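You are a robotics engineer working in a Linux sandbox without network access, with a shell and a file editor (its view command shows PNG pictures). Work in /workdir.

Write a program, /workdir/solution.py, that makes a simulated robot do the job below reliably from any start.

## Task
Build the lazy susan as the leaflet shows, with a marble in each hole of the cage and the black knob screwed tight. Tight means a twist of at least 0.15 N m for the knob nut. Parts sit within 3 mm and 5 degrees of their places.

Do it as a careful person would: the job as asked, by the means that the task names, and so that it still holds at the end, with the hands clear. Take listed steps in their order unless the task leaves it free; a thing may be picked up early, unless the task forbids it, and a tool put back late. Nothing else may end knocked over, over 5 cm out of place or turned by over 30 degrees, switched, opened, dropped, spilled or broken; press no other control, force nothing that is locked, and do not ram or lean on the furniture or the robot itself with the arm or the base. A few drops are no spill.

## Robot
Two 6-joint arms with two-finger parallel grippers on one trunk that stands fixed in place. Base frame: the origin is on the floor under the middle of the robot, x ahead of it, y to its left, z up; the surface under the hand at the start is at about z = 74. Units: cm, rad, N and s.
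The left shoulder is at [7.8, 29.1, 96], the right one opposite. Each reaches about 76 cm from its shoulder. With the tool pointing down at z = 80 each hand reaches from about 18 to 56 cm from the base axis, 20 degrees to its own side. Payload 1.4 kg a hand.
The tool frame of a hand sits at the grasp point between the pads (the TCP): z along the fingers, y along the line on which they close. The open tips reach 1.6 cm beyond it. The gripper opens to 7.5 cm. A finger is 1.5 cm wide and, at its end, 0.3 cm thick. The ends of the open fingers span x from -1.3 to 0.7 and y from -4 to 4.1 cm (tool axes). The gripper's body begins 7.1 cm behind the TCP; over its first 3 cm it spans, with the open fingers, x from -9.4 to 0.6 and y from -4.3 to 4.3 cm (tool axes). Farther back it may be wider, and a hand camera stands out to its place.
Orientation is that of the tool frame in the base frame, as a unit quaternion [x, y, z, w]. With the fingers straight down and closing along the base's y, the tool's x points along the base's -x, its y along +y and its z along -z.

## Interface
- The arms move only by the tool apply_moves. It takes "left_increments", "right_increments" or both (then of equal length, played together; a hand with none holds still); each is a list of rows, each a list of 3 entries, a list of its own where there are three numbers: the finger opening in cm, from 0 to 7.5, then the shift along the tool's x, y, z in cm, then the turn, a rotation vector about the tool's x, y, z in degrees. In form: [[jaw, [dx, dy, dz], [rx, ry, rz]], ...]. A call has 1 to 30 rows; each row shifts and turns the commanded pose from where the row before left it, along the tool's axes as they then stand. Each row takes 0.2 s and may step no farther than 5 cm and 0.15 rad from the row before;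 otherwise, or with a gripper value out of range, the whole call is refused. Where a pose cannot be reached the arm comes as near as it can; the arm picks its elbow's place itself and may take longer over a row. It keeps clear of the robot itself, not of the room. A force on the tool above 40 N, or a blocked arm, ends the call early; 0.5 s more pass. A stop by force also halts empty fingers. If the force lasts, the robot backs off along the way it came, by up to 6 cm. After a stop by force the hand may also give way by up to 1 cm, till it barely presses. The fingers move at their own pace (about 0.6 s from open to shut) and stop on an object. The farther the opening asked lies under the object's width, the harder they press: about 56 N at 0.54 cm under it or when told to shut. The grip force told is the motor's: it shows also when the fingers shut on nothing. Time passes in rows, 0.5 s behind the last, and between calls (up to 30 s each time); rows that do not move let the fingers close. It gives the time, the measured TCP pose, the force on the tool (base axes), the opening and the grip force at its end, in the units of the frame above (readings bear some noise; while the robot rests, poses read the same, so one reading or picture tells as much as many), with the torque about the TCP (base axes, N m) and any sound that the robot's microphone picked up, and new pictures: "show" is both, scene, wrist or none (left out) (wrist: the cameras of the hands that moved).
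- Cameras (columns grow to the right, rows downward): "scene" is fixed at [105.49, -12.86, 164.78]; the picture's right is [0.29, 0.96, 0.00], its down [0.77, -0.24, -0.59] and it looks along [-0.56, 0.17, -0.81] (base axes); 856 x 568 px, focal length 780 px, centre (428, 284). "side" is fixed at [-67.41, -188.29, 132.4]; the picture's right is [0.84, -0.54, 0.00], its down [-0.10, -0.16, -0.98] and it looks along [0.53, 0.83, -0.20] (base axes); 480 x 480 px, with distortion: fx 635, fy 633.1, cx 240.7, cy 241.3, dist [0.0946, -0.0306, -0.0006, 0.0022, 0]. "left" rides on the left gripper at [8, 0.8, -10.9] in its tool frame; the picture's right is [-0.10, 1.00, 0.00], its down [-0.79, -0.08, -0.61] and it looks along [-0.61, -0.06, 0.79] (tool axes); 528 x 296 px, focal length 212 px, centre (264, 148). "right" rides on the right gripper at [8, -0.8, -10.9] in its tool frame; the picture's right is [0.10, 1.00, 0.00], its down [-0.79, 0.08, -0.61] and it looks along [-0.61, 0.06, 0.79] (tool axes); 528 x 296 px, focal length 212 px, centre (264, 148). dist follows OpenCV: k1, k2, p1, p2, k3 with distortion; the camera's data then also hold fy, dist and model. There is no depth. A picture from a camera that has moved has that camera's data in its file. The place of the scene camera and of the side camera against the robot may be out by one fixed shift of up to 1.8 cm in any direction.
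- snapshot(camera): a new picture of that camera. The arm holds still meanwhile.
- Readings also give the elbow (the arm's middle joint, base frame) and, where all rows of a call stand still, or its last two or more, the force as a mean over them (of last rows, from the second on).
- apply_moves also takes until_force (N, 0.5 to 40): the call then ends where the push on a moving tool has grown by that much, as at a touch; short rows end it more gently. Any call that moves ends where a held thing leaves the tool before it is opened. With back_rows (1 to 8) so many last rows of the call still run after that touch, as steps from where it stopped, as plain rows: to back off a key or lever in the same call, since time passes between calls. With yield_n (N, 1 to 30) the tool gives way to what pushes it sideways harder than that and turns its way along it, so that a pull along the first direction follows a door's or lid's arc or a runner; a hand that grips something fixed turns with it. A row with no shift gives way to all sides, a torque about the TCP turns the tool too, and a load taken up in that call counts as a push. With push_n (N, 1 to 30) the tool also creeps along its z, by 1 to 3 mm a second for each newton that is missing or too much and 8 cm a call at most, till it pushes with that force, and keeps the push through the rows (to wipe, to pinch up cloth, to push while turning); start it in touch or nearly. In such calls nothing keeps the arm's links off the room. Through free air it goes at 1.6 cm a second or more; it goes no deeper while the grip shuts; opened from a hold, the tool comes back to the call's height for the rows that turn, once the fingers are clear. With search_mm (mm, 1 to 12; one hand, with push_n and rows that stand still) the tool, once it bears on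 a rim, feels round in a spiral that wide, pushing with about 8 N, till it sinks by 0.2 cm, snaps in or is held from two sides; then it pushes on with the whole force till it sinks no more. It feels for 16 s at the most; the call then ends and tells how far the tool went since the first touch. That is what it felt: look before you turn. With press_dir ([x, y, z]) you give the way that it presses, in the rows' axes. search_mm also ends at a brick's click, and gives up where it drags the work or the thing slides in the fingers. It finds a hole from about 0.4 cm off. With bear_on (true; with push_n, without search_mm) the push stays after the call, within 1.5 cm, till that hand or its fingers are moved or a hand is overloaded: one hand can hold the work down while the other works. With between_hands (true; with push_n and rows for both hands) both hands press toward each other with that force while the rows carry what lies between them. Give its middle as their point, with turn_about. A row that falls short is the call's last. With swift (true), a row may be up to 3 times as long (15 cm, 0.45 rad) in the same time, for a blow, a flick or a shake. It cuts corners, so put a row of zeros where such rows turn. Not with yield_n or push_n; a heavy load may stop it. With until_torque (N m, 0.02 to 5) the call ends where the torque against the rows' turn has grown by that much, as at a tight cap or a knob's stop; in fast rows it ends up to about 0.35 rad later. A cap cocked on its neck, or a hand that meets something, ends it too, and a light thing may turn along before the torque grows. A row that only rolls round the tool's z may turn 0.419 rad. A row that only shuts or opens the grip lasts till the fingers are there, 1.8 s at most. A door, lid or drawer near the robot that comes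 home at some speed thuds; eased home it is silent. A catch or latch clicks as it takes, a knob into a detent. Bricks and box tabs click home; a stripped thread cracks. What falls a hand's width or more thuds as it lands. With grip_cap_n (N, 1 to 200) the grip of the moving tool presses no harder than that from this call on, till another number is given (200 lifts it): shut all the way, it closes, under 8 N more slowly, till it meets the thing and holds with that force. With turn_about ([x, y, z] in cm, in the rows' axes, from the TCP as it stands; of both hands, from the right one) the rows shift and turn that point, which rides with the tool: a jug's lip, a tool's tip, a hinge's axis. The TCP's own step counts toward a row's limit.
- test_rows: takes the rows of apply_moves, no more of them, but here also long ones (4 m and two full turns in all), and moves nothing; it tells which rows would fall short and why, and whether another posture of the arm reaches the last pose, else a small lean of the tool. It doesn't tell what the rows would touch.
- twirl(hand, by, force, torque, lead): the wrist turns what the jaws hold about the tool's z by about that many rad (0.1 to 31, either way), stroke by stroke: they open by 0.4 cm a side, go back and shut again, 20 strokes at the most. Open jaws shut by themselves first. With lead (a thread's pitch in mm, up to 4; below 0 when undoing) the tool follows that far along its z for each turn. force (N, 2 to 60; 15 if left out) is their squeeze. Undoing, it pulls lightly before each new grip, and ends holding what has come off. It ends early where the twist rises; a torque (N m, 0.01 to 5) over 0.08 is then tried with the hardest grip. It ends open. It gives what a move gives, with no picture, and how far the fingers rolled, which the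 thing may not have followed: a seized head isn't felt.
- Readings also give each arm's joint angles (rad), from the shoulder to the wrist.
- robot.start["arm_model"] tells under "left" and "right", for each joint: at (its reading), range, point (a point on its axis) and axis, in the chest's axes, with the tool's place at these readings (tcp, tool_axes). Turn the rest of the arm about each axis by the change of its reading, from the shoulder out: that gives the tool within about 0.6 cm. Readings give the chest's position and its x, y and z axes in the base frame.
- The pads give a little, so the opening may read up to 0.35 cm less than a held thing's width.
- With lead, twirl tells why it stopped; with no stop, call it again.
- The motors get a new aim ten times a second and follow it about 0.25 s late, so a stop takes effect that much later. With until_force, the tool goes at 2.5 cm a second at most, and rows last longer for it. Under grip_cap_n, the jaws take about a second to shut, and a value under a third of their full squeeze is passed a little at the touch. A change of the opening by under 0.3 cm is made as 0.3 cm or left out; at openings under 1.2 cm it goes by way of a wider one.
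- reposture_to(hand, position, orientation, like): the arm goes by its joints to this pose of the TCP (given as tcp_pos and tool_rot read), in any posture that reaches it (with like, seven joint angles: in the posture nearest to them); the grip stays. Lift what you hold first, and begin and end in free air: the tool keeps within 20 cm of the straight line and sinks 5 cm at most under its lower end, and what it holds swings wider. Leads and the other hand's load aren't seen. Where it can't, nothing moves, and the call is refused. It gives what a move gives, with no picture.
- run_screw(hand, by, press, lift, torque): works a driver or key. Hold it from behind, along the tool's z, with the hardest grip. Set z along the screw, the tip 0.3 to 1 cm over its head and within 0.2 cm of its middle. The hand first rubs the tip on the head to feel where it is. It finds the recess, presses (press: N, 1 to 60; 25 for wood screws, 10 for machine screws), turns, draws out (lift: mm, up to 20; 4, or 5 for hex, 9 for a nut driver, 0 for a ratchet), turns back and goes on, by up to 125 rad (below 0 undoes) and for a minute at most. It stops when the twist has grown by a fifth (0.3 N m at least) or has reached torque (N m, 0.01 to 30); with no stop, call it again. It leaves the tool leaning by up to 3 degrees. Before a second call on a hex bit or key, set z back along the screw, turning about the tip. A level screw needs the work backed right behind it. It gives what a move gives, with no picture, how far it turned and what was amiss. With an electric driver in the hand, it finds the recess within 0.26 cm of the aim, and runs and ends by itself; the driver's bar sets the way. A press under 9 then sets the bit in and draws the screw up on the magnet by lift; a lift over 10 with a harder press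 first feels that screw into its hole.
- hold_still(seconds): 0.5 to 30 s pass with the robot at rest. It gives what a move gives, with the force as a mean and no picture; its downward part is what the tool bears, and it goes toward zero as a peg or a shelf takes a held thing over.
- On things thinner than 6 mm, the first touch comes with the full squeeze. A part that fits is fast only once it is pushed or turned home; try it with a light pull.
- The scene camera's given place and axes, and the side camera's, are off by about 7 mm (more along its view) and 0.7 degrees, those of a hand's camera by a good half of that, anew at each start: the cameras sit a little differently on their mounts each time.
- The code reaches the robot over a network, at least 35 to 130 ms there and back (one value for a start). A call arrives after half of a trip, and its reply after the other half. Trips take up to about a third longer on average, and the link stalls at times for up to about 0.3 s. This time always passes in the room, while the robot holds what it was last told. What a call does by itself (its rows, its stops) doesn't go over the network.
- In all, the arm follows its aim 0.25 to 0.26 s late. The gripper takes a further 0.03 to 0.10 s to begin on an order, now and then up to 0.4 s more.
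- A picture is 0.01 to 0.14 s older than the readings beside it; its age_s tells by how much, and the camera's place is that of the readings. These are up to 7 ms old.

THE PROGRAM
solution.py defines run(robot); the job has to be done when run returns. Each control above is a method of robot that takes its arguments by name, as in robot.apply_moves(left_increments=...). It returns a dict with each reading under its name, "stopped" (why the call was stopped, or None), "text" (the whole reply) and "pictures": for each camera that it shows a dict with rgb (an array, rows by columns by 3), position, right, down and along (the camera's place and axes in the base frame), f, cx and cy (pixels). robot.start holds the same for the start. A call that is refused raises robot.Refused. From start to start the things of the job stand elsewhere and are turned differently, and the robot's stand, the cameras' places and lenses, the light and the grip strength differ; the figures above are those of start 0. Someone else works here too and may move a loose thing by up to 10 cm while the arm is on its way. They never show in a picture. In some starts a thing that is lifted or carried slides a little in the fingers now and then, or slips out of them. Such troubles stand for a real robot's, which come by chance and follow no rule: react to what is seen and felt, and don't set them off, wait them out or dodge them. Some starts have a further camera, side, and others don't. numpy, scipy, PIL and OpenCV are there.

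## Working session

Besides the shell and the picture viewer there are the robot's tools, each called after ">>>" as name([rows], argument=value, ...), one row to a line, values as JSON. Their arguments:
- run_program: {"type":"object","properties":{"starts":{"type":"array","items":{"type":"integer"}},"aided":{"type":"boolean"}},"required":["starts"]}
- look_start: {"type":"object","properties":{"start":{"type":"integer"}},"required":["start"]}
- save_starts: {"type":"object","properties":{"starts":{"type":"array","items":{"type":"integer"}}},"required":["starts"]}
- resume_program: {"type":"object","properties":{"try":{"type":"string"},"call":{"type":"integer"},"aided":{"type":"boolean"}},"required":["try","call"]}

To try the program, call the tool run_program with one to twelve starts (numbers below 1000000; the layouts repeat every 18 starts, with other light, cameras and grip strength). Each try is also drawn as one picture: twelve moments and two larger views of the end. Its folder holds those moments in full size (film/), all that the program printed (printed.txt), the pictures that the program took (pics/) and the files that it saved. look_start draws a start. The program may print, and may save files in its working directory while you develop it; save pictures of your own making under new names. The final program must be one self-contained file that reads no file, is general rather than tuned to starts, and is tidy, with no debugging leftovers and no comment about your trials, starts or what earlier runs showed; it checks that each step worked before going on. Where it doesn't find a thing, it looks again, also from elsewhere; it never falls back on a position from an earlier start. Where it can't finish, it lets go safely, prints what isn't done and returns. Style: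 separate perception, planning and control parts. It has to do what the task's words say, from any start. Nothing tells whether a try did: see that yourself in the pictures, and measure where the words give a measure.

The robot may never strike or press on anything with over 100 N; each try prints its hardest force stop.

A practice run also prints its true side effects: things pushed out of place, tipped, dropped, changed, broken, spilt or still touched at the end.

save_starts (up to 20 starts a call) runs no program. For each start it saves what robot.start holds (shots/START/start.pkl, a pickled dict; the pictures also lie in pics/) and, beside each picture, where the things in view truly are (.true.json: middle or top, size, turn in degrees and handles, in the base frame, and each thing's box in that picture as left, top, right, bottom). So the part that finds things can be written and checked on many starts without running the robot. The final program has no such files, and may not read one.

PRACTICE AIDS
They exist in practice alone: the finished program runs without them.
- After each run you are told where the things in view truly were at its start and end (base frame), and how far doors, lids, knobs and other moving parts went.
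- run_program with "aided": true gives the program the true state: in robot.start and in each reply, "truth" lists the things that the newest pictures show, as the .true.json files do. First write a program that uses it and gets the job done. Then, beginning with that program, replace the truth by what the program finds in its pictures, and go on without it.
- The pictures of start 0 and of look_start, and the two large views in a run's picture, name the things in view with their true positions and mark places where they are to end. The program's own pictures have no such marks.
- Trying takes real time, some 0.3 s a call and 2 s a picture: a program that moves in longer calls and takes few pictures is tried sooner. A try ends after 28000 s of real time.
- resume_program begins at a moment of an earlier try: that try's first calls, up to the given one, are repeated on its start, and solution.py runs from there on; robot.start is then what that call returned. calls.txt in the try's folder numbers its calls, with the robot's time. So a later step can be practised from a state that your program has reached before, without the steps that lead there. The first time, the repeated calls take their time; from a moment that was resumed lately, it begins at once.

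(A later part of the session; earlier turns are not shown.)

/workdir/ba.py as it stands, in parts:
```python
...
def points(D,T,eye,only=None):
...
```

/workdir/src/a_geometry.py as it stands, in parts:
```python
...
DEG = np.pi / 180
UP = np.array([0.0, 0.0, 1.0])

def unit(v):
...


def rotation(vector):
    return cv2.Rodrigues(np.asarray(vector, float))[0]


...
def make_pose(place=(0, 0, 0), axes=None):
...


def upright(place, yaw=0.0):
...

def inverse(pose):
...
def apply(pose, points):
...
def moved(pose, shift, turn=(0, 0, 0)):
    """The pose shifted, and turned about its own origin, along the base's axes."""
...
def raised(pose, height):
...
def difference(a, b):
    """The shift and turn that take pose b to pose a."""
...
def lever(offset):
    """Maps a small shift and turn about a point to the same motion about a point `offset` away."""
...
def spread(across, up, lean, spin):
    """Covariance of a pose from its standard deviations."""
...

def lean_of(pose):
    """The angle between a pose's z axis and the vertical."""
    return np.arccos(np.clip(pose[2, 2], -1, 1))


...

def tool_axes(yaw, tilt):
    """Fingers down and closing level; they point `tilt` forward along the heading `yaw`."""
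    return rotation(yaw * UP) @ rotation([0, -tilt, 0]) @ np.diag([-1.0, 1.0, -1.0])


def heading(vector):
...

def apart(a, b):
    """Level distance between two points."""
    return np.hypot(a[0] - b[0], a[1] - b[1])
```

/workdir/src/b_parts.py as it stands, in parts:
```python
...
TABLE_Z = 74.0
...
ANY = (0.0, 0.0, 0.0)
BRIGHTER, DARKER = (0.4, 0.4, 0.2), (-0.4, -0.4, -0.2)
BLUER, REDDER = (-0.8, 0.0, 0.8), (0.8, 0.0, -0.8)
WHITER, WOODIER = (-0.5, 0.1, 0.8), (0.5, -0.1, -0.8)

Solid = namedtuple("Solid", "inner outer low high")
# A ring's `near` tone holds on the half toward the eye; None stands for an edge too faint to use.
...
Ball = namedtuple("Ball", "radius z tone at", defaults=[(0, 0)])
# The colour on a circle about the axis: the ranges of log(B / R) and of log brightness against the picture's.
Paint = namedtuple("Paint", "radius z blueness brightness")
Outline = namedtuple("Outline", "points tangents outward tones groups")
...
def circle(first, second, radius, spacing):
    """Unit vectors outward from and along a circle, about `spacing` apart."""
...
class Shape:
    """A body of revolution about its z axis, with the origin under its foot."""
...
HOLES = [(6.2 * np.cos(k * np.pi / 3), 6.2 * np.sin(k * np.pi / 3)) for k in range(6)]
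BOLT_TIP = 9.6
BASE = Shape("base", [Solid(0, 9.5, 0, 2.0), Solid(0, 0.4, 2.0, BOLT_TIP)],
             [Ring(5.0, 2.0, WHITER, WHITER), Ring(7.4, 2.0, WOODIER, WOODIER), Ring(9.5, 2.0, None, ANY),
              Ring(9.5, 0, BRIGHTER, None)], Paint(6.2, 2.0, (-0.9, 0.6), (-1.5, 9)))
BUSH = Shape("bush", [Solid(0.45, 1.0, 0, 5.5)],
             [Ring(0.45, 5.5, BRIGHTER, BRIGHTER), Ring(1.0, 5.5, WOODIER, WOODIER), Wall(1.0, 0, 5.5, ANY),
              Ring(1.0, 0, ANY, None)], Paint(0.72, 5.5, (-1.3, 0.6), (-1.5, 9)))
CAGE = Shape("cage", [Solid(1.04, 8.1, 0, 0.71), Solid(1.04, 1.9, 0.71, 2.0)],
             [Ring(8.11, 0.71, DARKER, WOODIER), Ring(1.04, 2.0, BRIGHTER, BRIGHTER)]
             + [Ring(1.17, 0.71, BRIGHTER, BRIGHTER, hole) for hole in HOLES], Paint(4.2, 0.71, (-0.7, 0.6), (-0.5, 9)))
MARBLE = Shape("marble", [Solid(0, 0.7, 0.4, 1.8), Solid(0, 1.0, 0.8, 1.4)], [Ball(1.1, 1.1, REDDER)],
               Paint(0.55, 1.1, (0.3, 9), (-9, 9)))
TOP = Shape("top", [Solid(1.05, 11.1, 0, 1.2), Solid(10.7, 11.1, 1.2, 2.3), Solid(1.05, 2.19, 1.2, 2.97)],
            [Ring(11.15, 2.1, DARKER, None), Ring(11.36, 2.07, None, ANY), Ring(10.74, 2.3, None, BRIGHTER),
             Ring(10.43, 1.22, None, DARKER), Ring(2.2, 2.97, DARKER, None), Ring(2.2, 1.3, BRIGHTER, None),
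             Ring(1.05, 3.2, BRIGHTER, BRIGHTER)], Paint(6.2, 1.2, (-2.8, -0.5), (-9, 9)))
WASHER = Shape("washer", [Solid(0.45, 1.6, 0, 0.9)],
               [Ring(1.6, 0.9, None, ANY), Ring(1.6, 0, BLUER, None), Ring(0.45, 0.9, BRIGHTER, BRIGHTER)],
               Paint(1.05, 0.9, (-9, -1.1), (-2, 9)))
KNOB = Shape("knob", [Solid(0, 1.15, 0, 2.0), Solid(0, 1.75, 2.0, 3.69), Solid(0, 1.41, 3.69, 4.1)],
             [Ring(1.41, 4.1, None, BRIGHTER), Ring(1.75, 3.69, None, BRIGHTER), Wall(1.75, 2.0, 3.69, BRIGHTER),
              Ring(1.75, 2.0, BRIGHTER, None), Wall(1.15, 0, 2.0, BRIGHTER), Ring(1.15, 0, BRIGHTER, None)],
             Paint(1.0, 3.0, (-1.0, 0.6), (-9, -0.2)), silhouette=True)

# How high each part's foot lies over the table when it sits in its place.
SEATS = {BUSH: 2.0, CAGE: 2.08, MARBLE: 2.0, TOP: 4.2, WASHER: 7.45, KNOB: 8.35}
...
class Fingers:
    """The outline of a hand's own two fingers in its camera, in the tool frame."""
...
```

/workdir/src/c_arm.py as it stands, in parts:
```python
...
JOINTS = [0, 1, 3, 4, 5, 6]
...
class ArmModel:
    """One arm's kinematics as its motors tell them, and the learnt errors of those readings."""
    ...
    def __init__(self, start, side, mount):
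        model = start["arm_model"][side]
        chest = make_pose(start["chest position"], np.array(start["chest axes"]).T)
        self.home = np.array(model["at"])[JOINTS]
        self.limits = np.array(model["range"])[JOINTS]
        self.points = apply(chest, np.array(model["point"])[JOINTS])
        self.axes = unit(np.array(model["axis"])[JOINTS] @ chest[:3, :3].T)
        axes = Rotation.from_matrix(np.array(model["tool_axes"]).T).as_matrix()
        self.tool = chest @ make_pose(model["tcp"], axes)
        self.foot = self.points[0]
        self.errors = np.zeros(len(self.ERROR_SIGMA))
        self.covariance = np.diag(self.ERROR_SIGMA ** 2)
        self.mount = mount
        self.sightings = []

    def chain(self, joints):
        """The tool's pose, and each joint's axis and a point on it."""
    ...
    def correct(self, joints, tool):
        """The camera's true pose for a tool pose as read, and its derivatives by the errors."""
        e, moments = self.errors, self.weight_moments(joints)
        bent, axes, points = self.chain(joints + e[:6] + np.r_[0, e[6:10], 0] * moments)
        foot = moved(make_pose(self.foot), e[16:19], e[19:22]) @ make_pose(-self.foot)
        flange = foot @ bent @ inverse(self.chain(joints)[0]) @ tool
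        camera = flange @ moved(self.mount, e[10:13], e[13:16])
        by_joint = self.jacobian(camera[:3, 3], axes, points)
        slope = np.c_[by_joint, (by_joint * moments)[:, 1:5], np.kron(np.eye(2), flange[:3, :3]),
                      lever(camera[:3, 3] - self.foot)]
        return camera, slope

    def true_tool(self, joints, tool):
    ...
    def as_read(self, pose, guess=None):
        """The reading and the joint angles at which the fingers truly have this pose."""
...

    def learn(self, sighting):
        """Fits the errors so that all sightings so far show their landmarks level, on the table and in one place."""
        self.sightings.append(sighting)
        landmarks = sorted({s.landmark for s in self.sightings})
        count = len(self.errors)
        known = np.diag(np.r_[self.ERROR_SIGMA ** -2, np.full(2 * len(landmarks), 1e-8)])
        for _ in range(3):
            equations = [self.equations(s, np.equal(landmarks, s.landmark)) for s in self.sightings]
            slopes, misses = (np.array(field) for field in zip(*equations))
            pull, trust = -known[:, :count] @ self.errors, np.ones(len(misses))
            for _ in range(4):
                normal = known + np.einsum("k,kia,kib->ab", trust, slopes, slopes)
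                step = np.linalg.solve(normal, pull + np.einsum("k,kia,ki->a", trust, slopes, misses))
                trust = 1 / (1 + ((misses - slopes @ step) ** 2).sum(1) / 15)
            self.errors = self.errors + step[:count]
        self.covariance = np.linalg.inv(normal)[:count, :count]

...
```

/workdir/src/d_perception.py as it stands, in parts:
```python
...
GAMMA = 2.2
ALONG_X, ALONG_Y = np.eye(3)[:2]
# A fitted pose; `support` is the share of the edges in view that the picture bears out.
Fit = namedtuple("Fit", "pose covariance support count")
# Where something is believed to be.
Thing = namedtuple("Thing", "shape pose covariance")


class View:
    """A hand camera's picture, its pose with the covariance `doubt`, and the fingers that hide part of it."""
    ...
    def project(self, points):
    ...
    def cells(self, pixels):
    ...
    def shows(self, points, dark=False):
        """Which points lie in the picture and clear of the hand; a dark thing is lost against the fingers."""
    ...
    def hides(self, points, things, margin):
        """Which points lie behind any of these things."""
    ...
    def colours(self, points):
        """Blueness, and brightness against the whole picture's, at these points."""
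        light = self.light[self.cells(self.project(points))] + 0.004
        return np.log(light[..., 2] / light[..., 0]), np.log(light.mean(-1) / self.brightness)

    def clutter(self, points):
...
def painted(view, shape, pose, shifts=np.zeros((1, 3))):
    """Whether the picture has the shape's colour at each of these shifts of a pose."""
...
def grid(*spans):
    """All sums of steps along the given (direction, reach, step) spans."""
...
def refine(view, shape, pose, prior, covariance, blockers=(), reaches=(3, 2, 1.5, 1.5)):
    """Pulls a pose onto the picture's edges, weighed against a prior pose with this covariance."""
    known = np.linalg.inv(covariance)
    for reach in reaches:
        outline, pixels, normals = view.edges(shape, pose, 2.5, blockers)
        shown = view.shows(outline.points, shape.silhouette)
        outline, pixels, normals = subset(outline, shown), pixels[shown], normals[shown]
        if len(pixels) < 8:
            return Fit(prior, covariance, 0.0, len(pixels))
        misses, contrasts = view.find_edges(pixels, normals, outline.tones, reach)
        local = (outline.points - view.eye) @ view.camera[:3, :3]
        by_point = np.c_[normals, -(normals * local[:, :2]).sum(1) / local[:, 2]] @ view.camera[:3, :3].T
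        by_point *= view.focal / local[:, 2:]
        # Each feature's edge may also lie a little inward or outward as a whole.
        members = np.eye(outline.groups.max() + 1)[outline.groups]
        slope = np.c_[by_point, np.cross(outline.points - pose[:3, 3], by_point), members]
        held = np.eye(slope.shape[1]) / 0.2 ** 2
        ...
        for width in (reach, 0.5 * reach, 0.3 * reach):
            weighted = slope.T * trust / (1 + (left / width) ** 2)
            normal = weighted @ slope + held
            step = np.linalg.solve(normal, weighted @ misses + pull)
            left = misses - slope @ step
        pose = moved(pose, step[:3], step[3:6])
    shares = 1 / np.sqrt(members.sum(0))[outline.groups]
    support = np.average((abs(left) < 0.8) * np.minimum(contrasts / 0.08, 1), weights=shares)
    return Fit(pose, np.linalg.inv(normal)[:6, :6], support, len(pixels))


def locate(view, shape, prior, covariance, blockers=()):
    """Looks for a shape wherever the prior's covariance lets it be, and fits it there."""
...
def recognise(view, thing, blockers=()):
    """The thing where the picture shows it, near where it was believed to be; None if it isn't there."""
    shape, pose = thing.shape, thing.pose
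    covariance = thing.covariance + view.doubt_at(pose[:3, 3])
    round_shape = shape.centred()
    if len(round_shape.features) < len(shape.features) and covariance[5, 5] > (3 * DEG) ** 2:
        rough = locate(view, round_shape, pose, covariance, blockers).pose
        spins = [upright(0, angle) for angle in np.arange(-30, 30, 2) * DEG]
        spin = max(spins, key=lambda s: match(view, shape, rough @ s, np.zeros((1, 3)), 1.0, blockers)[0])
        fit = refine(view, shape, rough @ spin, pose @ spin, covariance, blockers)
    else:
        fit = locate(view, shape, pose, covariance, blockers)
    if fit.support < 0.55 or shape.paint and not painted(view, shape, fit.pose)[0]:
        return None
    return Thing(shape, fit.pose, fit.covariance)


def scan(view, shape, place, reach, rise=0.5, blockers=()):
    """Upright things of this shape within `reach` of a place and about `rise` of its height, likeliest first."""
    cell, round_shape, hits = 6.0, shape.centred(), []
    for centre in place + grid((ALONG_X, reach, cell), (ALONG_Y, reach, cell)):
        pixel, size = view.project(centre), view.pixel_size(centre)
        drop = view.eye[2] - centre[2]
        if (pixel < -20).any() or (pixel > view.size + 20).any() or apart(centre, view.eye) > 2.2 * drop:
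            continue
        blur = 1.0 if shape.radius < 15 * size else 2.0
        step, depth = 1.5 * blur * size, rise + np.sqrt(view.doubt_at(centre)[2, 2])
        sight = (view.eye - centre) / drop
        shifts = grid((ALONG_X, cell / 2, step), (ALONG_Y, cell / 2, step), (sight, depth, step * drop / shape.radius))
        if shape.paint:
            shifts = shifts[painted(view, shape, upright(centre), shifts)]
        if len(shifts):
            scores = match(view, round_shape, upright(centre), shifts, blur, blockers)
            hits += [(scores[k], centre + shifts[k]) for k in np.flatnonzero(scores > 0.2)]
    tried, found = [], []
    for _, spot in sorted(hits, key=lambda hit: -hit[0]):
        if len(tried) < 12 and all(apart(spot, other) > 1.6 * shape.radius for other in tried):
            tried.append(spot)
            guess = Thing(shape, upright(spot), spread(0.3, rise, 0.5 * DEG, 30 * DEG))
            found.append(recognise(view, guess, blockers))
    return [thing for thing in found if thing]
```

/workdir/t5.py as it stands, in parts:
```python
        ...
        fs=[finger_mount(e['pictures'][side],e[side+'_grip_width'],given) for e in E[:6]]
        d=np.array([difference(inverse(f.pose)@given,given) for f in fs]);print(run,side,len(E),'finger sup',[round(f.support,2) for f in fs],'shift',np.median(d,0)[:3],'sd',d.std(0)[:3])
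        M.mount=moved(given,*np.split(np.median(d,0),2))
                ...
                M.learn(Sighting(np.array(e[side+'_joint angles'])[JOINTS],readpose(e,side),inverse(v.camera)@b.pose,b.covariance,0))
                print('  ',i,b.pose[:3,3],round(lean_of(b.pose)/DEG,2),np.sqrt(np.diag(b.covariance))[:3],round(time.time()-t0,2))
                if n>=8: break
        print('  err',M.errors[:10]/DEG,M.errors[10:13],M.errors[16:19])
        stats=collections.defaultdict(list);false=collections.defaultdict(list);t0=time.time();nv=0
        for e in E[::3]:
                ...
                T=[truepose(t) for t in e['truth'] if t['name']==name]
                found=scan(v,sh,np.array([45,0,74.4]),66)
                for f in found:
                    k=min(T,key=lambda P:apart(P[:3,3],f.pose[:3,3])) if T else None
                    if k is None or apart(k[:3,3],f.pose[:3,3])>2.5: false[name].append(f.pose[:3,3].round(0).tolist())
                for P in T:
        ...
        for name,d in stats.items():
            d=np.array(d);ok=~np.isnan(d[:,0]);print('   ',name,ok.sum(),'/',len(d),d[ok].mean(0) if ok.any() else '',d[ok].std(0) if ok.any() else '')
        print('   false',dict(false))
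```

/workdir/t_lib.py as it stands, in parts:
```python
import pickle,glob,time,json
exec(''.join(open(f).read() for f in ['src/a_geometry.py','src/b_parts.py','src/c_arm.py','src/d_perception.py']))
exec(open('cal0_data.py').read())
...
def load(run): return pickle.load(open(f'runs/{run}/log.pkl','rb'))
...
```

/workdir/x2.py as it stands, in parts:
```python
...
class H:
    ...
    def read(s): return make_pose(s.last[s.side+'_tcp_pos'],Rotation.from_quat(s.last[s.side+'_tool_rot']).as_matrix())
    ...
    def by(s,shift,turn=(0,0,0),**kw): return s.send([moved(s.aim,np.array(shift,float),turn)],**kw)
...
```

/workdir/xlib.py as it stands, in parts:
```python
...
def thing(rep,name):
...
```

```bash
cd /workdir && python - <<'EOF'
s=open('src/b_parts.py').read()
s=s.replace('''# The colour on a circle about the axis: the ranges of log(B / R) and of log brightness against the picture's.
Paint = namedtuple("Paint", "radius z blueness brightness")''','''# The colour on a circle about the axis, as ranges of what View.colours measures.
Paint = namedtuple("Paint", "radius z blueness yellowness brightness", defaults=[(-9, 9)] * 3)''')
for a,b in (('Paint(6.2, 2.0, (-0.9, 0.6), (-1.5, 9))','Paint(6.2, 2.0, (-0.9, 0.6))'),('Paint(0.72, 5.5, (-1.3, 0.6), (-1.5, 9))','Paint(0.72, 5.5, (-1.3, 0.6), brightness=(-1.5, 9))'),
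 ('Paint(4.2, 0.71, (-0.7, 0.6), (-0.5, 9))','Paint(4.2, 0.71, (-0.7, 0.6))'),('Paint(0.55, 1.1, (0.3, 9), (-9, 9))','Paint(0.55, 1.1, (0.3, 9))'),
 ('Paint(6.2, 1.2, (-2.8, -0.5), (-9, 9))','Paint(6.2, 1.2, (-2.8, -0.7))'),('Paint(1.05, 0.9, (-9, -1.1), (-2, 9))','Paint(1.05, 0.9, yellowness=(0.7, 9))'),('Paint(1.0, 3.0, (-1.0, 0.6), (-9, -0.2))','Paint(1.0, 3.0, (-1.0, 0.6), brightness=(-9, -0.2))')):
    assert a in s;s=s.replace(a,b)
open('src/b_parts.py','w').write(s)
s=open('src/d_perception.py').read()
s=s.replace('''        """Blueness, and brightness against the whole picture's, at these points."""
        light = self.light[self.cells(self.project(points))] + 0.004
        return np.log(light[..., 2] / light[..., 0]), np.log(light.mean(-1) / self.brightness)
''','''        """The logs of blueness, yellowness and brightness (against the whole picture's) at these points."""
        red, green, blue = np.moveaxis(self.light[self.cells(self.project(points))] + 0.004, -1, 0)
        return np.log([blue / red, green ** 2 / (red * blue), (red + green + blue) / (3 * self.brightness)])
''')
s=s.replace('''# A fitted pose; `support` is the share of the edges in view that the picture bears out.
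Fit = namedtuple("Fit", "pose covariance support count")
# Where something is believed to be.
Thing = namedtuple("Thing", "shape pose covariance")
''','''# Where something is believed to be; `support` is the share of its edges in view that a picture bore out.
Thing = namedtuple("Thing", "shape pose covariance support", defaults=[0.0])
''').replace('Fit(prior, covariance, 0.0, len(pixels))','Thing(shape, prior, covariance)').replace('Fit(pose, np.linalg.inv(normal)[:6, :6], support, len(pixels))','Thing(shape, pose, np.linalg.inv(normal)[:6, :6], support)')
s=s.replace('''    if fit.support < 0.55 or shape.paint and not painted(view, shape, fit.pose)[0]:
        return None
    return Thing(shape, fit.pose, fit.covariance)
''','''    return fit if fit.support > 0.5 and (not shape.paint or painted(view, shape, fit.pose)[0]) else None
''').replace('    return [thing for thing in found if thing]','    return sorted(filter(None, found), key=lambda thing: -thing.support)')
open('src/d_perception.py','w').write(s)
s=open('t5.py').read()
s=s.replace("false[name].append(f.pose[:3,3].round(0).tolist())","false[name].append((*f.pose[:2,3].round(0).astype(int).tolist(),round(float(f.support),2)))\n                    else: sup[name].append(f.support);col[name].append(np.median(v.colours(apply(f.pose,sh.paint.radius*circle(ALONG_X,ALONG_Y,1,.5)[0]+sh.paint.z*UP)),1))").replace("t0=time.time();nv=0","t0=time.time();nv=0;sup=collections.defaultdict(list);col=collections.defaultdict(list)")
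s=s.replace("if ok.any() else '')\n","if ok.any() else '','sup',np.percentile(sup[name] or [0],[0,20,50]),'col',np.min(col[name] or [[0]],0),np.max(col[name] or [[0]],0))\n").replace("print('  ',i,b.pose","0 and print('  ',i,b.pose").replace("[round(f.support,2) for f in fs]","min(f.support for f in fs).round(2)").replace("np.array([45,0,74.4]),66","np.array([42,0,74.4]),66")
s=s.replace("for f in found:","for f in found:\n                    if f.pose[0,3]>72: continue")
open('t5.py','w').write(s)
EOF
python t5.py 003_start0 003_start6 > /tmp/a.txt & python t5.py 003_start10 > /tmp/b.txt; wait; cat /tmp/a.txt /tmp/b.txt | cut -c1-330
```

```text
003_start0 right 36 finger sup 0.9 shift [-0.05 -0.04 -0.43] sd [0.01 0.02 0.02]
  err [-0.    0.05  0.47 -1.11  1.77  1.8  -0.01  0.09 -0.08  0.79] [ 0.17  0.06 -0.07] [-0.   -0.   -0.14]
  s/view 3.4
    bush 4 / 4 [ 0.3  -0.97 -0.24] [0.14 0.14 0.08] sup [0.73 0.75 0.87] col [-0.7   0.09 -0.82] [-0.03  0.14  1.05]
    marble 23 / 23 [ 0.22 -0.36 -0.45] [0.19 0.24 0.25] sup [0.9  0.94 1.  ] col [ 1.09 -0.23 -0.9 ] [ 2.16 -0.01  0.55]
    thick washer 4 / 6 [ 0.09 -0.84 -0.32] [0.11 0.05 0.05] sup [0.81 0.96 1.  ] col [-2.81  1.25 -1.17] [-1.94  1.48  0.68]
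    marble cage 5 / 5 [ 0.08 -0.67 -0.02] [0.21 0.09 0.14] sup [0.99 1.   1.  ] col [-0.09  0.04  1.09] [0.08 0.17 1.32]
    knob nut 1 / 4 [ 0.04 -0.46 -0.36] [0. 0. 0.] sup [0.84 0.84 0.84] col [-0.13  0.02 -2.39] [-0.13  0.02 -2.39]
    turntable base 8 / 8 [ 0.48 -0.39  0.05] [0.15 0.12 0.09] sup [0.75 0.81 0.87] col [-0.02  0.01  1.07] [0.1  0.09 1.36]
    turntable top 1 / 1 [0.84 0.03 0.39] [0. 0. 0.] sup [0.83 0.88 0.93] col [-1.17  0.14  0.18] [-1.03  0.22  0.47]
   false {'bush': [(63, -39, 0.51), (65, -27, 0.53), (54, -36, 0.52), (63, 7, 0.71), (60, 1, 0.52), (43, 28, 0.52)], 'thick washer': [(51, -55, 0.67), (49, -59, 0.62), (49, -68, 0.52), (58, -64, 0.65), (51, -54, 0.54)], 'knob nut': [(16, 3, 0.74)]}
003_start0 left 30 finger sup 0.87 shift [-0.35 -0.16  0.05] sd [0.01 0.01 0.01]
  err [ 0.    0.65  0.13  3.97  1.17 -3.14  0.06 -0.    0.25  0.13] [-0.02 -0.   -0.02] [-0.   -0.    0.07]
  s/view 3.4
    turntable base 6 / 6 [-1.49  0.2  -0.01] [0.05 0.12 0.08] sup [0.86 0.9  0.97] col [-0.51  0.02 -0.1 ] [-0.2   0.04  1.22]
    marble 15 / 15 [-1.5  -0.21 -0.17] [0.16 0.34 0.22] sup [0.76 0.82 0.91] col [ 0.96 -0.33 -0.85] [ 1.67 -0.14  0.14]
    turntable top 2 / 2 [-1.65  0.62  0.05] [0.03 0.01 0.04] sup [0.77 0.82 0.84] col [-1.55  0.07  0.27] [-1.2   0.19  0.8 ]
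   false {'marble': [(46, -32, 0.92), (46, -31, 0.9)], 'bush': [(58, 2, 0.57), (44, -22, 0.56)], 'knob nut': [(42, -34, 0.79)]}
003_start10 right 36 finger sup 0.89 shift [-0.   -0.01  0.32] sd [0.02 0.04 0.02]
  err [-0.    0.39  0.   -0.11  0.28  2.21  0.03  0.04  0.17  0.73] [ 0.11 -0.03 -0.09] [-0.    0.    0.14]
  s/view 3.5
    bush 4 / 4 [ 0.15 -0.37 -0.2 ] [0.1  0.16 0.17] sup [0.81 0.89 0.95] col [-0.87  0.02 -1.19] [-0.03  0.14  0.91]
    marble cage 4 / 4 [-0.06 -0.17  0.05] [0.08 0.12 0.08] sup [0.99 0.99 1.  ] col [-0.01 -0.    0.91] [0.   0.01 1.1 ]
    marble 31 / 31 [-0.13 -0.11 -0.17] [0.14 0.19 0.22] sup [0.72 0.95 1.  ] col [ 1.07 -0.25 -0.97] [ 1.91 -0.01  0.16]
    thick washer 4 / 6 [-0.05 -0.39 -0.33] [0.11 0.17 0.07] sup [0.73 0.99 1.  ] col [-3.06  1.1  -1.52] [-1.09  1.52  0.67]
    knob nut 5 / 5 [-0.16 -0.3  -0.31] [0.1  0.24 0.11] sup [0.81 0.88 0.9 ] col [-0.53  0.01 -2.57] [-0.31  0.05 -1.18]
    turntable base 6 / 6 [0.02 0.15 0.04] [0.11 0.11 0.13] sup [0.83 0.89 0.96] col [-0.25 -0.    0.88] [-0.    0.08  1.29]
   false {'marble': [(49, -59, 0.53), (49, -60, 0.56)], 'thick washer': [(61, -65, 0.52), (48, -65, 0.77), (58, -59, 0.74), (48, -68, 0.63), (54, -59, 0.67), (49, -65, 0.53), (51, -59, 0.64), (57, -60, 0.59), (53, -54, 0.5), (56, -63, 0.57), (57, -58, 0.51)], 'bush': [(64, -32, 0.5), (46, 2, 0.66), (46, -2, 0.58), (46, -3, 0.5),
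003_start10 left 30 finger sup 0.87 shift [ 0.06  0.04 -0.  ] sd [0.01 0.01 0.01]
  err [ 0.    1.34  0.11  2.83  2.98 -3.25 -0.01 -0.01  0.42  0.38] [ 0.13  0.09 -0.04] [-0.    0.    0.02]
  s/view 3.6
    turntable base 4 / 4 [-0.92  0.78 -0.07] [0.05 0.18 0.1 ] sup [0.85 0.97 0.97] col [-0.42  0.08 -1.35] [-0.13  0.12  1.25]
    marble 9 / 9 [-0.82  0.7  -0.04] [0.27 0.44 0.31] sup [0.55 0.75 0.89] col [ 0.82 -0.3  -0.39] [ 1.82 -0.05  0.29]
    turntable top 5 / 6 [-1.14  1.15 -0.01] [0.16 0.12 0.06] sup [0.84 0.84 0.85] col [-1.59  0.11  0.07] [-1.13  0.3   0.47]
   false {'bush': [(48, -29, 0.51), (40, -27, 0.55), (48, -23, 0.52)], 'marble': [(48, -33, 1.0), (38, -38, 0.6)], 'knob nut': [(14, 3, 0.57)]}Traceback (most recent call last):
  File "/workdir/t5.py", line 12, in <module>
    d=np.array([difference(inverse(f.pose)@given,given) for f in fs]);print(run,side,len(E),'finger sup',min(f.support for f in fs).round(2),'shift',np.median(d,0)[:3],'sd',d.std(0)[:3])
                                                                                                         ~~~^^^^^^^^^^^^^^^^^^^^^^^
ValueError: min() iterable argument is empty
```

```bash
cd /workdir && python - <<'EOF'
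s=open('src/a_geometry.py').read()
s=s.replace('''def tool_axes(yaw, tilt):
    """Fingers down and closing level; they point `tilt` forward along the heading `yaw`."""
    return rotation(yaw * UP) @ rotation([0, -tilt, 0]) @ np.diag([-1.0, 1.0, -1.0])
''','''def tool_axes(yaw, tilt, roll=0.0):
    """Fingers that point down and `tilt` forward along the heading `yaw`; with no roll they close level."""
    return rotation(yaw * UP) @ rotation([0, -tilt, 0]) @ rotation(roll * UP) @ np.diag([-1.0, 1.0, -1.0])
''')
s=s.replace('''def apart(a, b):''','''def yaw_of(tool):
    return np.arctan2(-tool[0, 1], tool[1, 1])


def apart(a, b):''')
s=s.replace('''UP = np.array([0.0, 0.0, 1.0])''','''ALONG_X, ALONG_Y, UP = np.eye(3)''')
s=s.replace('''def lean_of(pose):''','''def turned_covariance(covariance, axes):
    both = np.kron(np.eye(2), axes)
    return both @ covariance @ both.T


def lean_of(pose):''')
open('src/a_geometry.py','w').write(s)
s=open('src/b_parts.py').read()
s=s.replace('''WHITER, WOODIER = (-0.5, 0.1, 0.8), (0.5, -0.1, -0.8)
''','''WHITER, WOODIER = (-0.5, 0.1, 0.8), (0.5, -0.1, -0.8)
WARMER = (0.9, 0.2, -0.3)
''')
i=s.index('KNOB = Shape');j=s.index('# How high each')
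s=s[:i]+s[i:j].replace('BRIGHTER','WARMER').replace('brightness=(-9, -0.2)','brightness=(-9, 0.4)')+s[j:]
open('src/b_parts.py','w').write(s)
s=open('src/c_arm.py').read()
s=s.replace('''        self.sightings = []
''','''        self.sightings = []
        self.origin = np.zeros(3)
''').replace('moved(make_pose(self.foot), e[16:19], e[19:22])','moved(make_pose(self.foot), e[16:19] + self.origin, e[19:22])')
s=s.replace('''    def learn(self''','''    def reaches(self, pose, margin=2.0):
        """Whether the arm gets to this pose with a margin to stretch farther and to turn every joint."""
        joints = self.as_read(moved(pose, margin * self.outward(pose[:3, 3])))[1]
        return joints is not None and (abs(joints[:, None] - self.limits) > 0.05).all()

    def outward(self, point):
        return unit((point - self.foot) * [1, 1, 0])

    def bearing(self, point):
        return heading(point - self.foot)

    def learn(self''')
open('src/c_arm.py','w').write(s)
s=open('src/d_perception.py').read()
s=s.replace('ALONG_X, ALONG_Y = np.eye(3)[:2]\n','')
s+='''

def measure_mount(picture, opening, mount):
    """The camera's pose in the frame of the fingers, from where it shows them; None if they aren't clear."""
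    outward = lever(-mount[:3, 3])
    covariance = outward @ spread(0.3, 0.3, 0.3 * DEG, 0.3 * DEG) @ outward.T
    fit = locate(View(picture, mount, None), Fingers(opening), np.eye(4), covariance)
    return inverse(fit.pose) @ mount if fit.support > 0.6 else None


def measure_load(view, load):
    """Where a held part lies now, in the tool frame; None if it doesn't show between the fingers."""
    outward = lever(load.pose[:3, 3] - [0, 0, 0.8])
    pivot = 0.1 if load.shape is MARBLE else 2.5
    for slack in (1, 3):
        in_grip = np.diag(np.square([0.25 * slack, 0.05, 0.25 * slack, 0.7 * DEG, pivot * slack * DEG, 0.7 * DEG]))
        covariance = turned_covariance(outward @ in_grip @ outward.T, view.tool[:3, :3])
        fit = locate(view, load.shape, view.tool @ load.pose, covariance)
        if fit.support > (0.65 if slack == 1 else 0.45):
            return fit._replace(pose=inverse(view.tool) @ fit.pose)
    return None


def filled_holes(view, stack, before):
    """The cage's holes that hold a marble; one that the picture doesn't show stays as it was before."""
    filled = []
    for hole in HOLES:
        seat = stack.pose @ make_pose([*hole, SEATS[MARBLE]])
        middle = apply(seat, [[0, 0, MARBLE.height / 2]])
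        shown = view.shows(middle, dark=True)[0] and not view.hides(middle + 0.5 * UP, [stack], 0.3)[0]
        if painted(view, MARBLE, seat)[0] if shown else hole in before:
            filled.append(hole)
    return filled


'''
open('src/d_perception.py','w').write(s)
EOF
cat > src/e_planning.py <<'EOF'
# ---------------------------------------------------------------- planning

# The point `height` up a part's axis goes `depth` beyond the TCP, and the tips stay above the height `floor`.
Grip = namedtuple("Grip", "height depth floor opening width force")
GRIPS = {
    BASE: Grip(6.0, 0.0, 2.0, 4.0, 0.75, 200),
    BUSH: Grip(4.2, 0.0, 0.0, 4.0, 1.9, 200),
    CAGE: Grip(1.55, 1.0, 0.78, 6.0, 3.7, 200),
    MARBLE: Grip(1.1, 0.85, 0.2, 3.6, 2.1, 15),
    TOP: Grip(2.3, 1.0, 1.3, 6.5, 4.3, 200),
    WASHER: Grip(0.55, 1.25, 0.07, 5.0, 3.1, 200),
    KNOB: Grip(3.0, 0.6, 2.2, 5.5, 3.4, 25),
}
CRUISE_Z = TABLE_Z + BOLT_TIP + 1.8
FARTHEST = 68.0

# Views for learning an arm's errors: yaw from the bearing, tilt, side lean (degrees), aim to the side, distance.
CALIBRATION_VIEWS = [(0, 15, 0, 0, 33), (40, 10, 0, 0, 31), (35, 20, 0, 0.55, 28), (15, 15, 20, 0, 30),
                     (0, 35, 0, 0, 31), (-15, 15, -20, 0, 30), (-35, 20, 0, -0.55, 28), (-65, 0, 0, 0, 27),
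                     (0, 0, 0, 0, 25)]
# Two rounds of views over the table: bearing (degrees), distance from the arm's foot, tilt (degrees).
SURVEY_ROUNDS = [[(-28, 23, 0), (-22, 39, 4), (25, 39, 4), (32, 23, 0)],
                 [(45, 32, 5), (0, 46, 15), (-50, 34, 5), (0, 20, -10)]]


def lowest(tool, opening, load=None):
    """The height of the lowest point of the fingers and of what they hold."""
    points = apply(tool, np.concatenate(Fingers(opening).corners))
    if load:
        rim = load.shape.radius * circle(ALONG_X, ALONG_Y, 1, 1)[0]
        points = np.r_[points, apply(tool @ load.pose, rim)]
    return points[:, 2].min()


def backed(tool, distance):
    return tool @ make_pose([0, 0, -distance])


def gripping(thing, axes):
    """The tool pose with these axes that grips a thing."""
    grip = GRIPS[thing.shape]
    tool = make_pose(apply(thing.pose, grip.height * UP) - axes @ [-0.05, 0, grip.depth], axes)
    too_low = thing.pose[2, 3] + grip.floor - lowest(tool, grip.opening)
    return backed(tool, max(too_low, 0) / -axes[2, 2])


def surface_points(things):
    """Points on the upper rims of the things' solids."""
    rims = [apply(thing.pose, solid.outer * circle(ALONG_X, ALONG_Y, solid.outer, 0.5)[0] + solid.high * UP)
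            for thing in things for solid in thing.shape.solids]
    return np.concatenate([np.zeros((0, 3)), *rims])


def collides(tool, opening, points, margin):
    """Whether any of the points lies within a margin beside the fingers, the gripper's body or its camera."""
    x, y, z = apply(inverse(tool), points).T
    front = np.interp(z, [-4.4, 0.7, 1.6], [-4.6, -1.2, -0.3])
    thickness = np.interp(z, [-6, -4, -1.4, 1.6], [3.6, 1.8, 0.7, 0.3])
    beside = abs(y) - opening / 2
    finger = (z < 1.6) & (x > front - margin) & (x < 0.7 + margin) & (beside > -margin) & (beside < thickness + margin)
    body = (z < margin - 7.1) & (x > -9.4 - margin) & (x < 0.7 + margin) & (abs(y) < 4.5 + margin)
    camera = np.linalg.norm([x - 8, y, z + 10.9], axis=0) < 3 + margin
    return (finger | body | camera).any()


def finger_clutter(view, tool, thing):
    """How much the picture shows where the fingertips would come down beside a thing."""
    beside = GRIPS[thing.shape].opening / 2 + np.array([-0.3, 0.0, 0.3, 0.6])
    tips = [[x, side * y, z] for side in (-1, 1) for y in beside for z, front in ((1.5, -0.7), (0.8, -1.3), (0, -1.9))
            for x in np.linspace(front, 0.9, 9)]
    points = apply(tool, tips)
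    ball = thing._replace(shape=Shape("", [Solid(0, thing.shape.radius, 0, thing.shape.height)], []))
    return (view.clutter(points) * ~view.hides(points, [ball], 0.2)).mean()


def plan_grasp(model, thing, obstacles=(), view=None, failed_yaws=()):
    """The tool pose for gripping a thing that is within reach and clearest of what lies around; else None."""
    bearing, points, options = model.bearing(thing.pose[:3, 3]), surface_points(obstacles), []
    small = thing.shape in (MARBLE, WASHER, KNOB)
    for swing in np.arange(-105, 106, 15) * DEG if small else np.array([-15, 0, 15]) * DEG:
        for tilt in np.arange(0, 49, 4) * DEG:
            sideways = thing.shape is MARBLE and tilt < 17 * DEG
            tool = gripping(thing, tool_axes(bearing, tilt, swing) if sideways else tool_axes(bearing + swing, tilt))
            if model.reaches(raised(tool, 2.5)):
                cost = 0.02 * abs(swing) + 0.2 * tilt + 0.3 * tilt * abs(swing)
                cost += sum(weight * collides(tool, GRIPS[thing.shape].opening, points, margin)
                            for margin, weight in ((0.1, 1.0), (0.5, 0.1), (1.0, 0.03)))
                cost += sum(0.5 * np.cos(yaw_of(tool) - yaw) ** 8 for yaw in failed_yaws)
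                options.append((cost + (finger_clutter(view, tool, thing) if view and small else 0), tool))
                break
    return min(options, key=lambda option: option[0])[1] if options else None


def carrying(load, target, yaw):
    """The tool pose, of about this yaw, that brings a held part to the target pose."""
    spin = yaw - yaw_of(target @ inverse(load.pose))
    return target @ upright(0, spin) @ inverse(load.pose)


def pulled_in(model, pose):
    """The pose, drawn toward the arm's foot as far as it takes to be within reach."""
    inward = -model.outward(pose[:3, 3])
    return next((p for p in (moved(pose, k * inward) for k in range(9)) if model.reaches(p, 0.7)), pose)


def glide(start, goal):
    """Poses along a straight line, turning about the vertical the way that doesn't wind the wrist up."""
    spin = yaw_of(goal) - yaw_of(start)
    rest = difference(moved(goal, 0, -spin * UP), start)
    count = int(max(np.linalg.norm(rest[:3]) / 3.0, abs(spin) / 0.13, np.linalg.norm(rest[3:]) / 0.13)) + 1
    return [moved(moved(start, f * rest[:3], f * rest[3:]), 0, f * spin * UP) for f in np.arange(1, count + 1) / count]


def route(model, start, goal, opening, load, height):
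    """Poses that go up to a clear height, across and down to the goal."""
    ends = [pulled_in(model, raised(pose, max(height - lowest(pose, opening, load), 0))) for pose in (start, goal)]
    across = [raised(pose, max(height - lowest(pose, opening, load), 0)) for pose in glide(*ends)]
    return glide(start, ends[0]) + across + glide(ends[1], goal)


def viewpoint(model, target, swing, tilt, lean, aside, distance):
    """A tool pose from which the camera shows the target above the fingers; None if there is none in reach."""
    for k in range(5):
        axes = tool_axes(model.bearing(target) + swing * DEG, (tilt + 6 * k) * DEG) @ rotation([lean * DEG, 0, 0])
        eye = target - (distance + 2 * k) * axes @ model.mount[:3, :3] @ unit(np.array([aside, -0.25, 1]))
        tool = make_pose(eye - axes @ model.mount[:3, 3], axes)
        if lowest(tool, 7.5) > CRUISE_Z and model.reaches(tool):
            return tool
    return None


def survey_poses(model, views):
    poses = [make_pose(model.foot * [1, 1, 0] + rotation(bearing * DEG * UP) @ [distance, 0, TABLE_Z + 21],
                       tool_axes(bearing * DEG, tilt * DEG)) for bearing, distance, tilt in views]
    return [pose for pose in poses if model.reaches(pose, 0.5)]


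def rest_pose(model, centre):
    """A pose out of the other hand's way, from which the camera shows the place of the work."""
    place = np.array([27.0, centre[1] + 33 * np.sign(model.foot[1]), TABLE_Z + 23])
    return make_pose(place, tool_axes(heading(centre - place), 22 * DEG))


def choose_site(view, base, feet):
    """A bare place on the table for the base, where both hands reach it from straight above."""
    spots = grid((ALONG_X, 14, 0.25), (ALONG_Y, 14, 0.25))
    radii = np.linalg.norm(spots, axis=1)
    weights = np.interp(radii, [10.3, 10.4, 14], [0.05, 0.004, 0])

    def cost(site):
        points = site + spots
        clutter = view.clutter(points) * ~view.hides(points, [base], 1.2) * (apart(points.T, base.pose[:3, 3]) > 11)
        distances = np.array([apart(site, foot) for foot in feet])
        return weights @ clutter + 0.1 * (np.maximum(distances - 39, 0) ** 2).sum()

    middle = np.mean(feet, 0) * [1, 1, 0] + [29, 0, TABLE_Z]
    return min(middle + grid((ALONG_X, 5, 1), (ALONG_Y, 12, 1.5)), key=cost)


EOF
cat > src/f_control.py <<'EOF'
# ---------------------------------------------------------------- control

TOUCH_N = 10.0


class Mishap(Exception):
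    """A step went wrong in a way that another attempt may mend."""


class Hand:
    """Moves one arm to true poses, works its fingers and takes its pictures."""

    def __init__(self, robot, side):
        self.robot, self.side, self.reply = robot, side, robot.start
        picture = robot.start["pictures"][side]
        axes = Rotation.from_matrix(np.array([picture["right"], picture["down"], picture["along"]]).T).as_matrix()
        self.given_mount = inverse(self.reading) @ make_pose(picture["position"], axes)
        self.model = ArmModel(robot.start, side, self.given_mount)
        self.mounts = []
        self.aim, self.opening = self.reading, min(self.read("grip_width"), 7.5)
        self.load = self.taken_at = None

    def read(self, name):
        return self.reply[f"{self.side}_{name}"]

    @property
    def reading(self):
        return make_pose(self.read("tcp_pos"), Rotation.from_quat(self.read("tool_rot")).as_matrix())

    @property
    def joints(self):
        return np.array(self.read("joint angles"))[JOINTS]

    @property
    def pose(self):
        return self.model.true_tool(self.joints, self.reading)

    @property
    def push(self):
        """How hard the tool presses down."""
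        return self.reply.get(f"{self.side}_mean force", self.read("ft_force"))[2]

    def send(self, aims=(), still=1, step=3.0, **options):
        """Commands these poses, then some still rows; returns why the arm stopped early, if it did."""
        rows = []
        for aim in aims:
            change = difference(aim, self.aim)
            count = int(max(np.linalg.norm(change[:3]) / step, np.linalg.norm(change[3:]) / 0.145)) + 1
            for _ in range(count):
                shift, turn = (change / count).reshape(2, 3)
                axes = self.aim[:3, :3]
                rows.append([self.opening, (shift @ axes).tolist(), (turn @ axes / DEG).tolist()])
                self.aim = moved(self.aim, shift, turn)
        rows += [[self.opening, [0, 0, 0], [0, 0, 0]]] * still
        for first in range(0, len(rows), 30):
            self.reply = self.robot.apply_moves(**{f"{self.side}_increments": rows[first:first + 30]}, **options)
            if self.reply["stopped"]:
                self.aim = self.reading
                break
        if self.load and self.read("grip_width") < 0.6 * GRIPS[self.load.shape].width:
            name, self.load = self.load.shape.name, None
            raise Mishap(f"the {name} slipped out of the fingers")
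        return self.reply["stopped"]

    def follow(self, poses, **options):
        """Goes through true poses, keeping the lead that the command has over the arm."""
        aims, joints = [], self.joints
        for pose in poses:
            reading, joints = self.model.as_read(pose, joints)
            if joints is None:
                raise Mishap(f"a pose is out of the {self.side} arm's reach")
            aims.append(moved(self.aim, *difference(reading, self.reading).reshape(2, 3)))
        return self.send(aims, **options)

    def move(self, goal, **options):
        stop = self.follow(glide(self.pose, goal), **options)
        if stop:
            raise Mishap(f"the {self.side} arm stopped: {stop}")

    def travel(self, goal, height=CRUISE_Z):
        """Goes to a pose over everything that is lower than the height."""
        stop = self.follow(route(self.model, self.pose, goal, self.read("grip_width"), self.load, height), step=3.2)
        if stop:
            raise Mishap(f"the {self.side} arm stopped: {stop}")

    def nudge(self, shift, turn=(0, 0, 0), **options):
        return self.send([moved(self.aim, shift, turn)], **options)

    def settle(self, goal, tolerance=0.1):
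        """Works off what the soft joints leave between the tool and a goal close by."""
        for _ in range(5):
            miss = difference(goal, self.pose)
            if np.linalg.norm(miss[:3]) < tolerance and np.linalg.norm(miss[3:]) < 0.8 * DEG or self.push > TOUCH_N:
                break
            self.nudge(miss[:3], miss[3:], step=1.0)

    def advance(self, goal, direction=-UP, step=0.5, force=TOUCH_N):
        """Steps along a line to the goal, or till the tool presses with this force; returns the way left."""
        for _ in range(40):
            miss = difference(goal, self.pose)
            left = miss[:3] @ direction
            if left < 0.05 or self.push > force or self.reply["stopped"]:
                break
            across = 0.7 * (miss[:3] - left * direction)
            self.nudge(across + min(step, left + 0.03) * direction, 0.5 * miss[3:], step=0.4)
        return left

    def ease(self):
        """Takes the push off the tool without lifting it."""
        for _ in range(5):
            if self.push < 5:
                break
            self.nudge(min((self.push - 2) / 40, 0.5) * UP)

    def feel_for_hole(self):
        """Feels round in a spiral with what the fingers hold till it sinks."""
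        self.send(push_n=8, search_mm=6, press_dir=(-UP @ self.pose[:3, :3]).tolist())
        self.aim = self.reading
        self.send()

    def open(self, opening):
        self.load = None
        if opening != self.opening:
            self.opening = opening
            self.send(still=3)

    def shut(self, force):
        """Closes the fingers; returns how wide they stay."""
        self.opening = 0.0
        self.send(still=3, grip_cap_n=force)
        return self.read("grip_width")

    def look(self):
        self.send(show="wrist")
        camera, slope = self.model.correct(self.joints, self.reading)
        doubt = slope @ self.model.covariance @ slope.T + spread(0.1, 0.1, 0.2 * DEG, 0.2 * DEG)
        return View(self.reply["pictures"][self.side], camera, doubt, self.pose, self.read("grip_width"))

    def learn_mount(self):
        """Takes a picture of the open fingers to learn where the camera sits against them."""
        self.send(show="wrist")
        mount = measure_mount(self.reply["pictures"][self.side], self.read("grip_width"), self.given_mount)
        if mount is not None:
            self.mounts.append(difference(mount, self.given_mount))
            self.model.mount = moved(self.given_mount, *np.median(self.mounts, 0).reshape(2, 3))


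EOF
```

```text
(no output)
```

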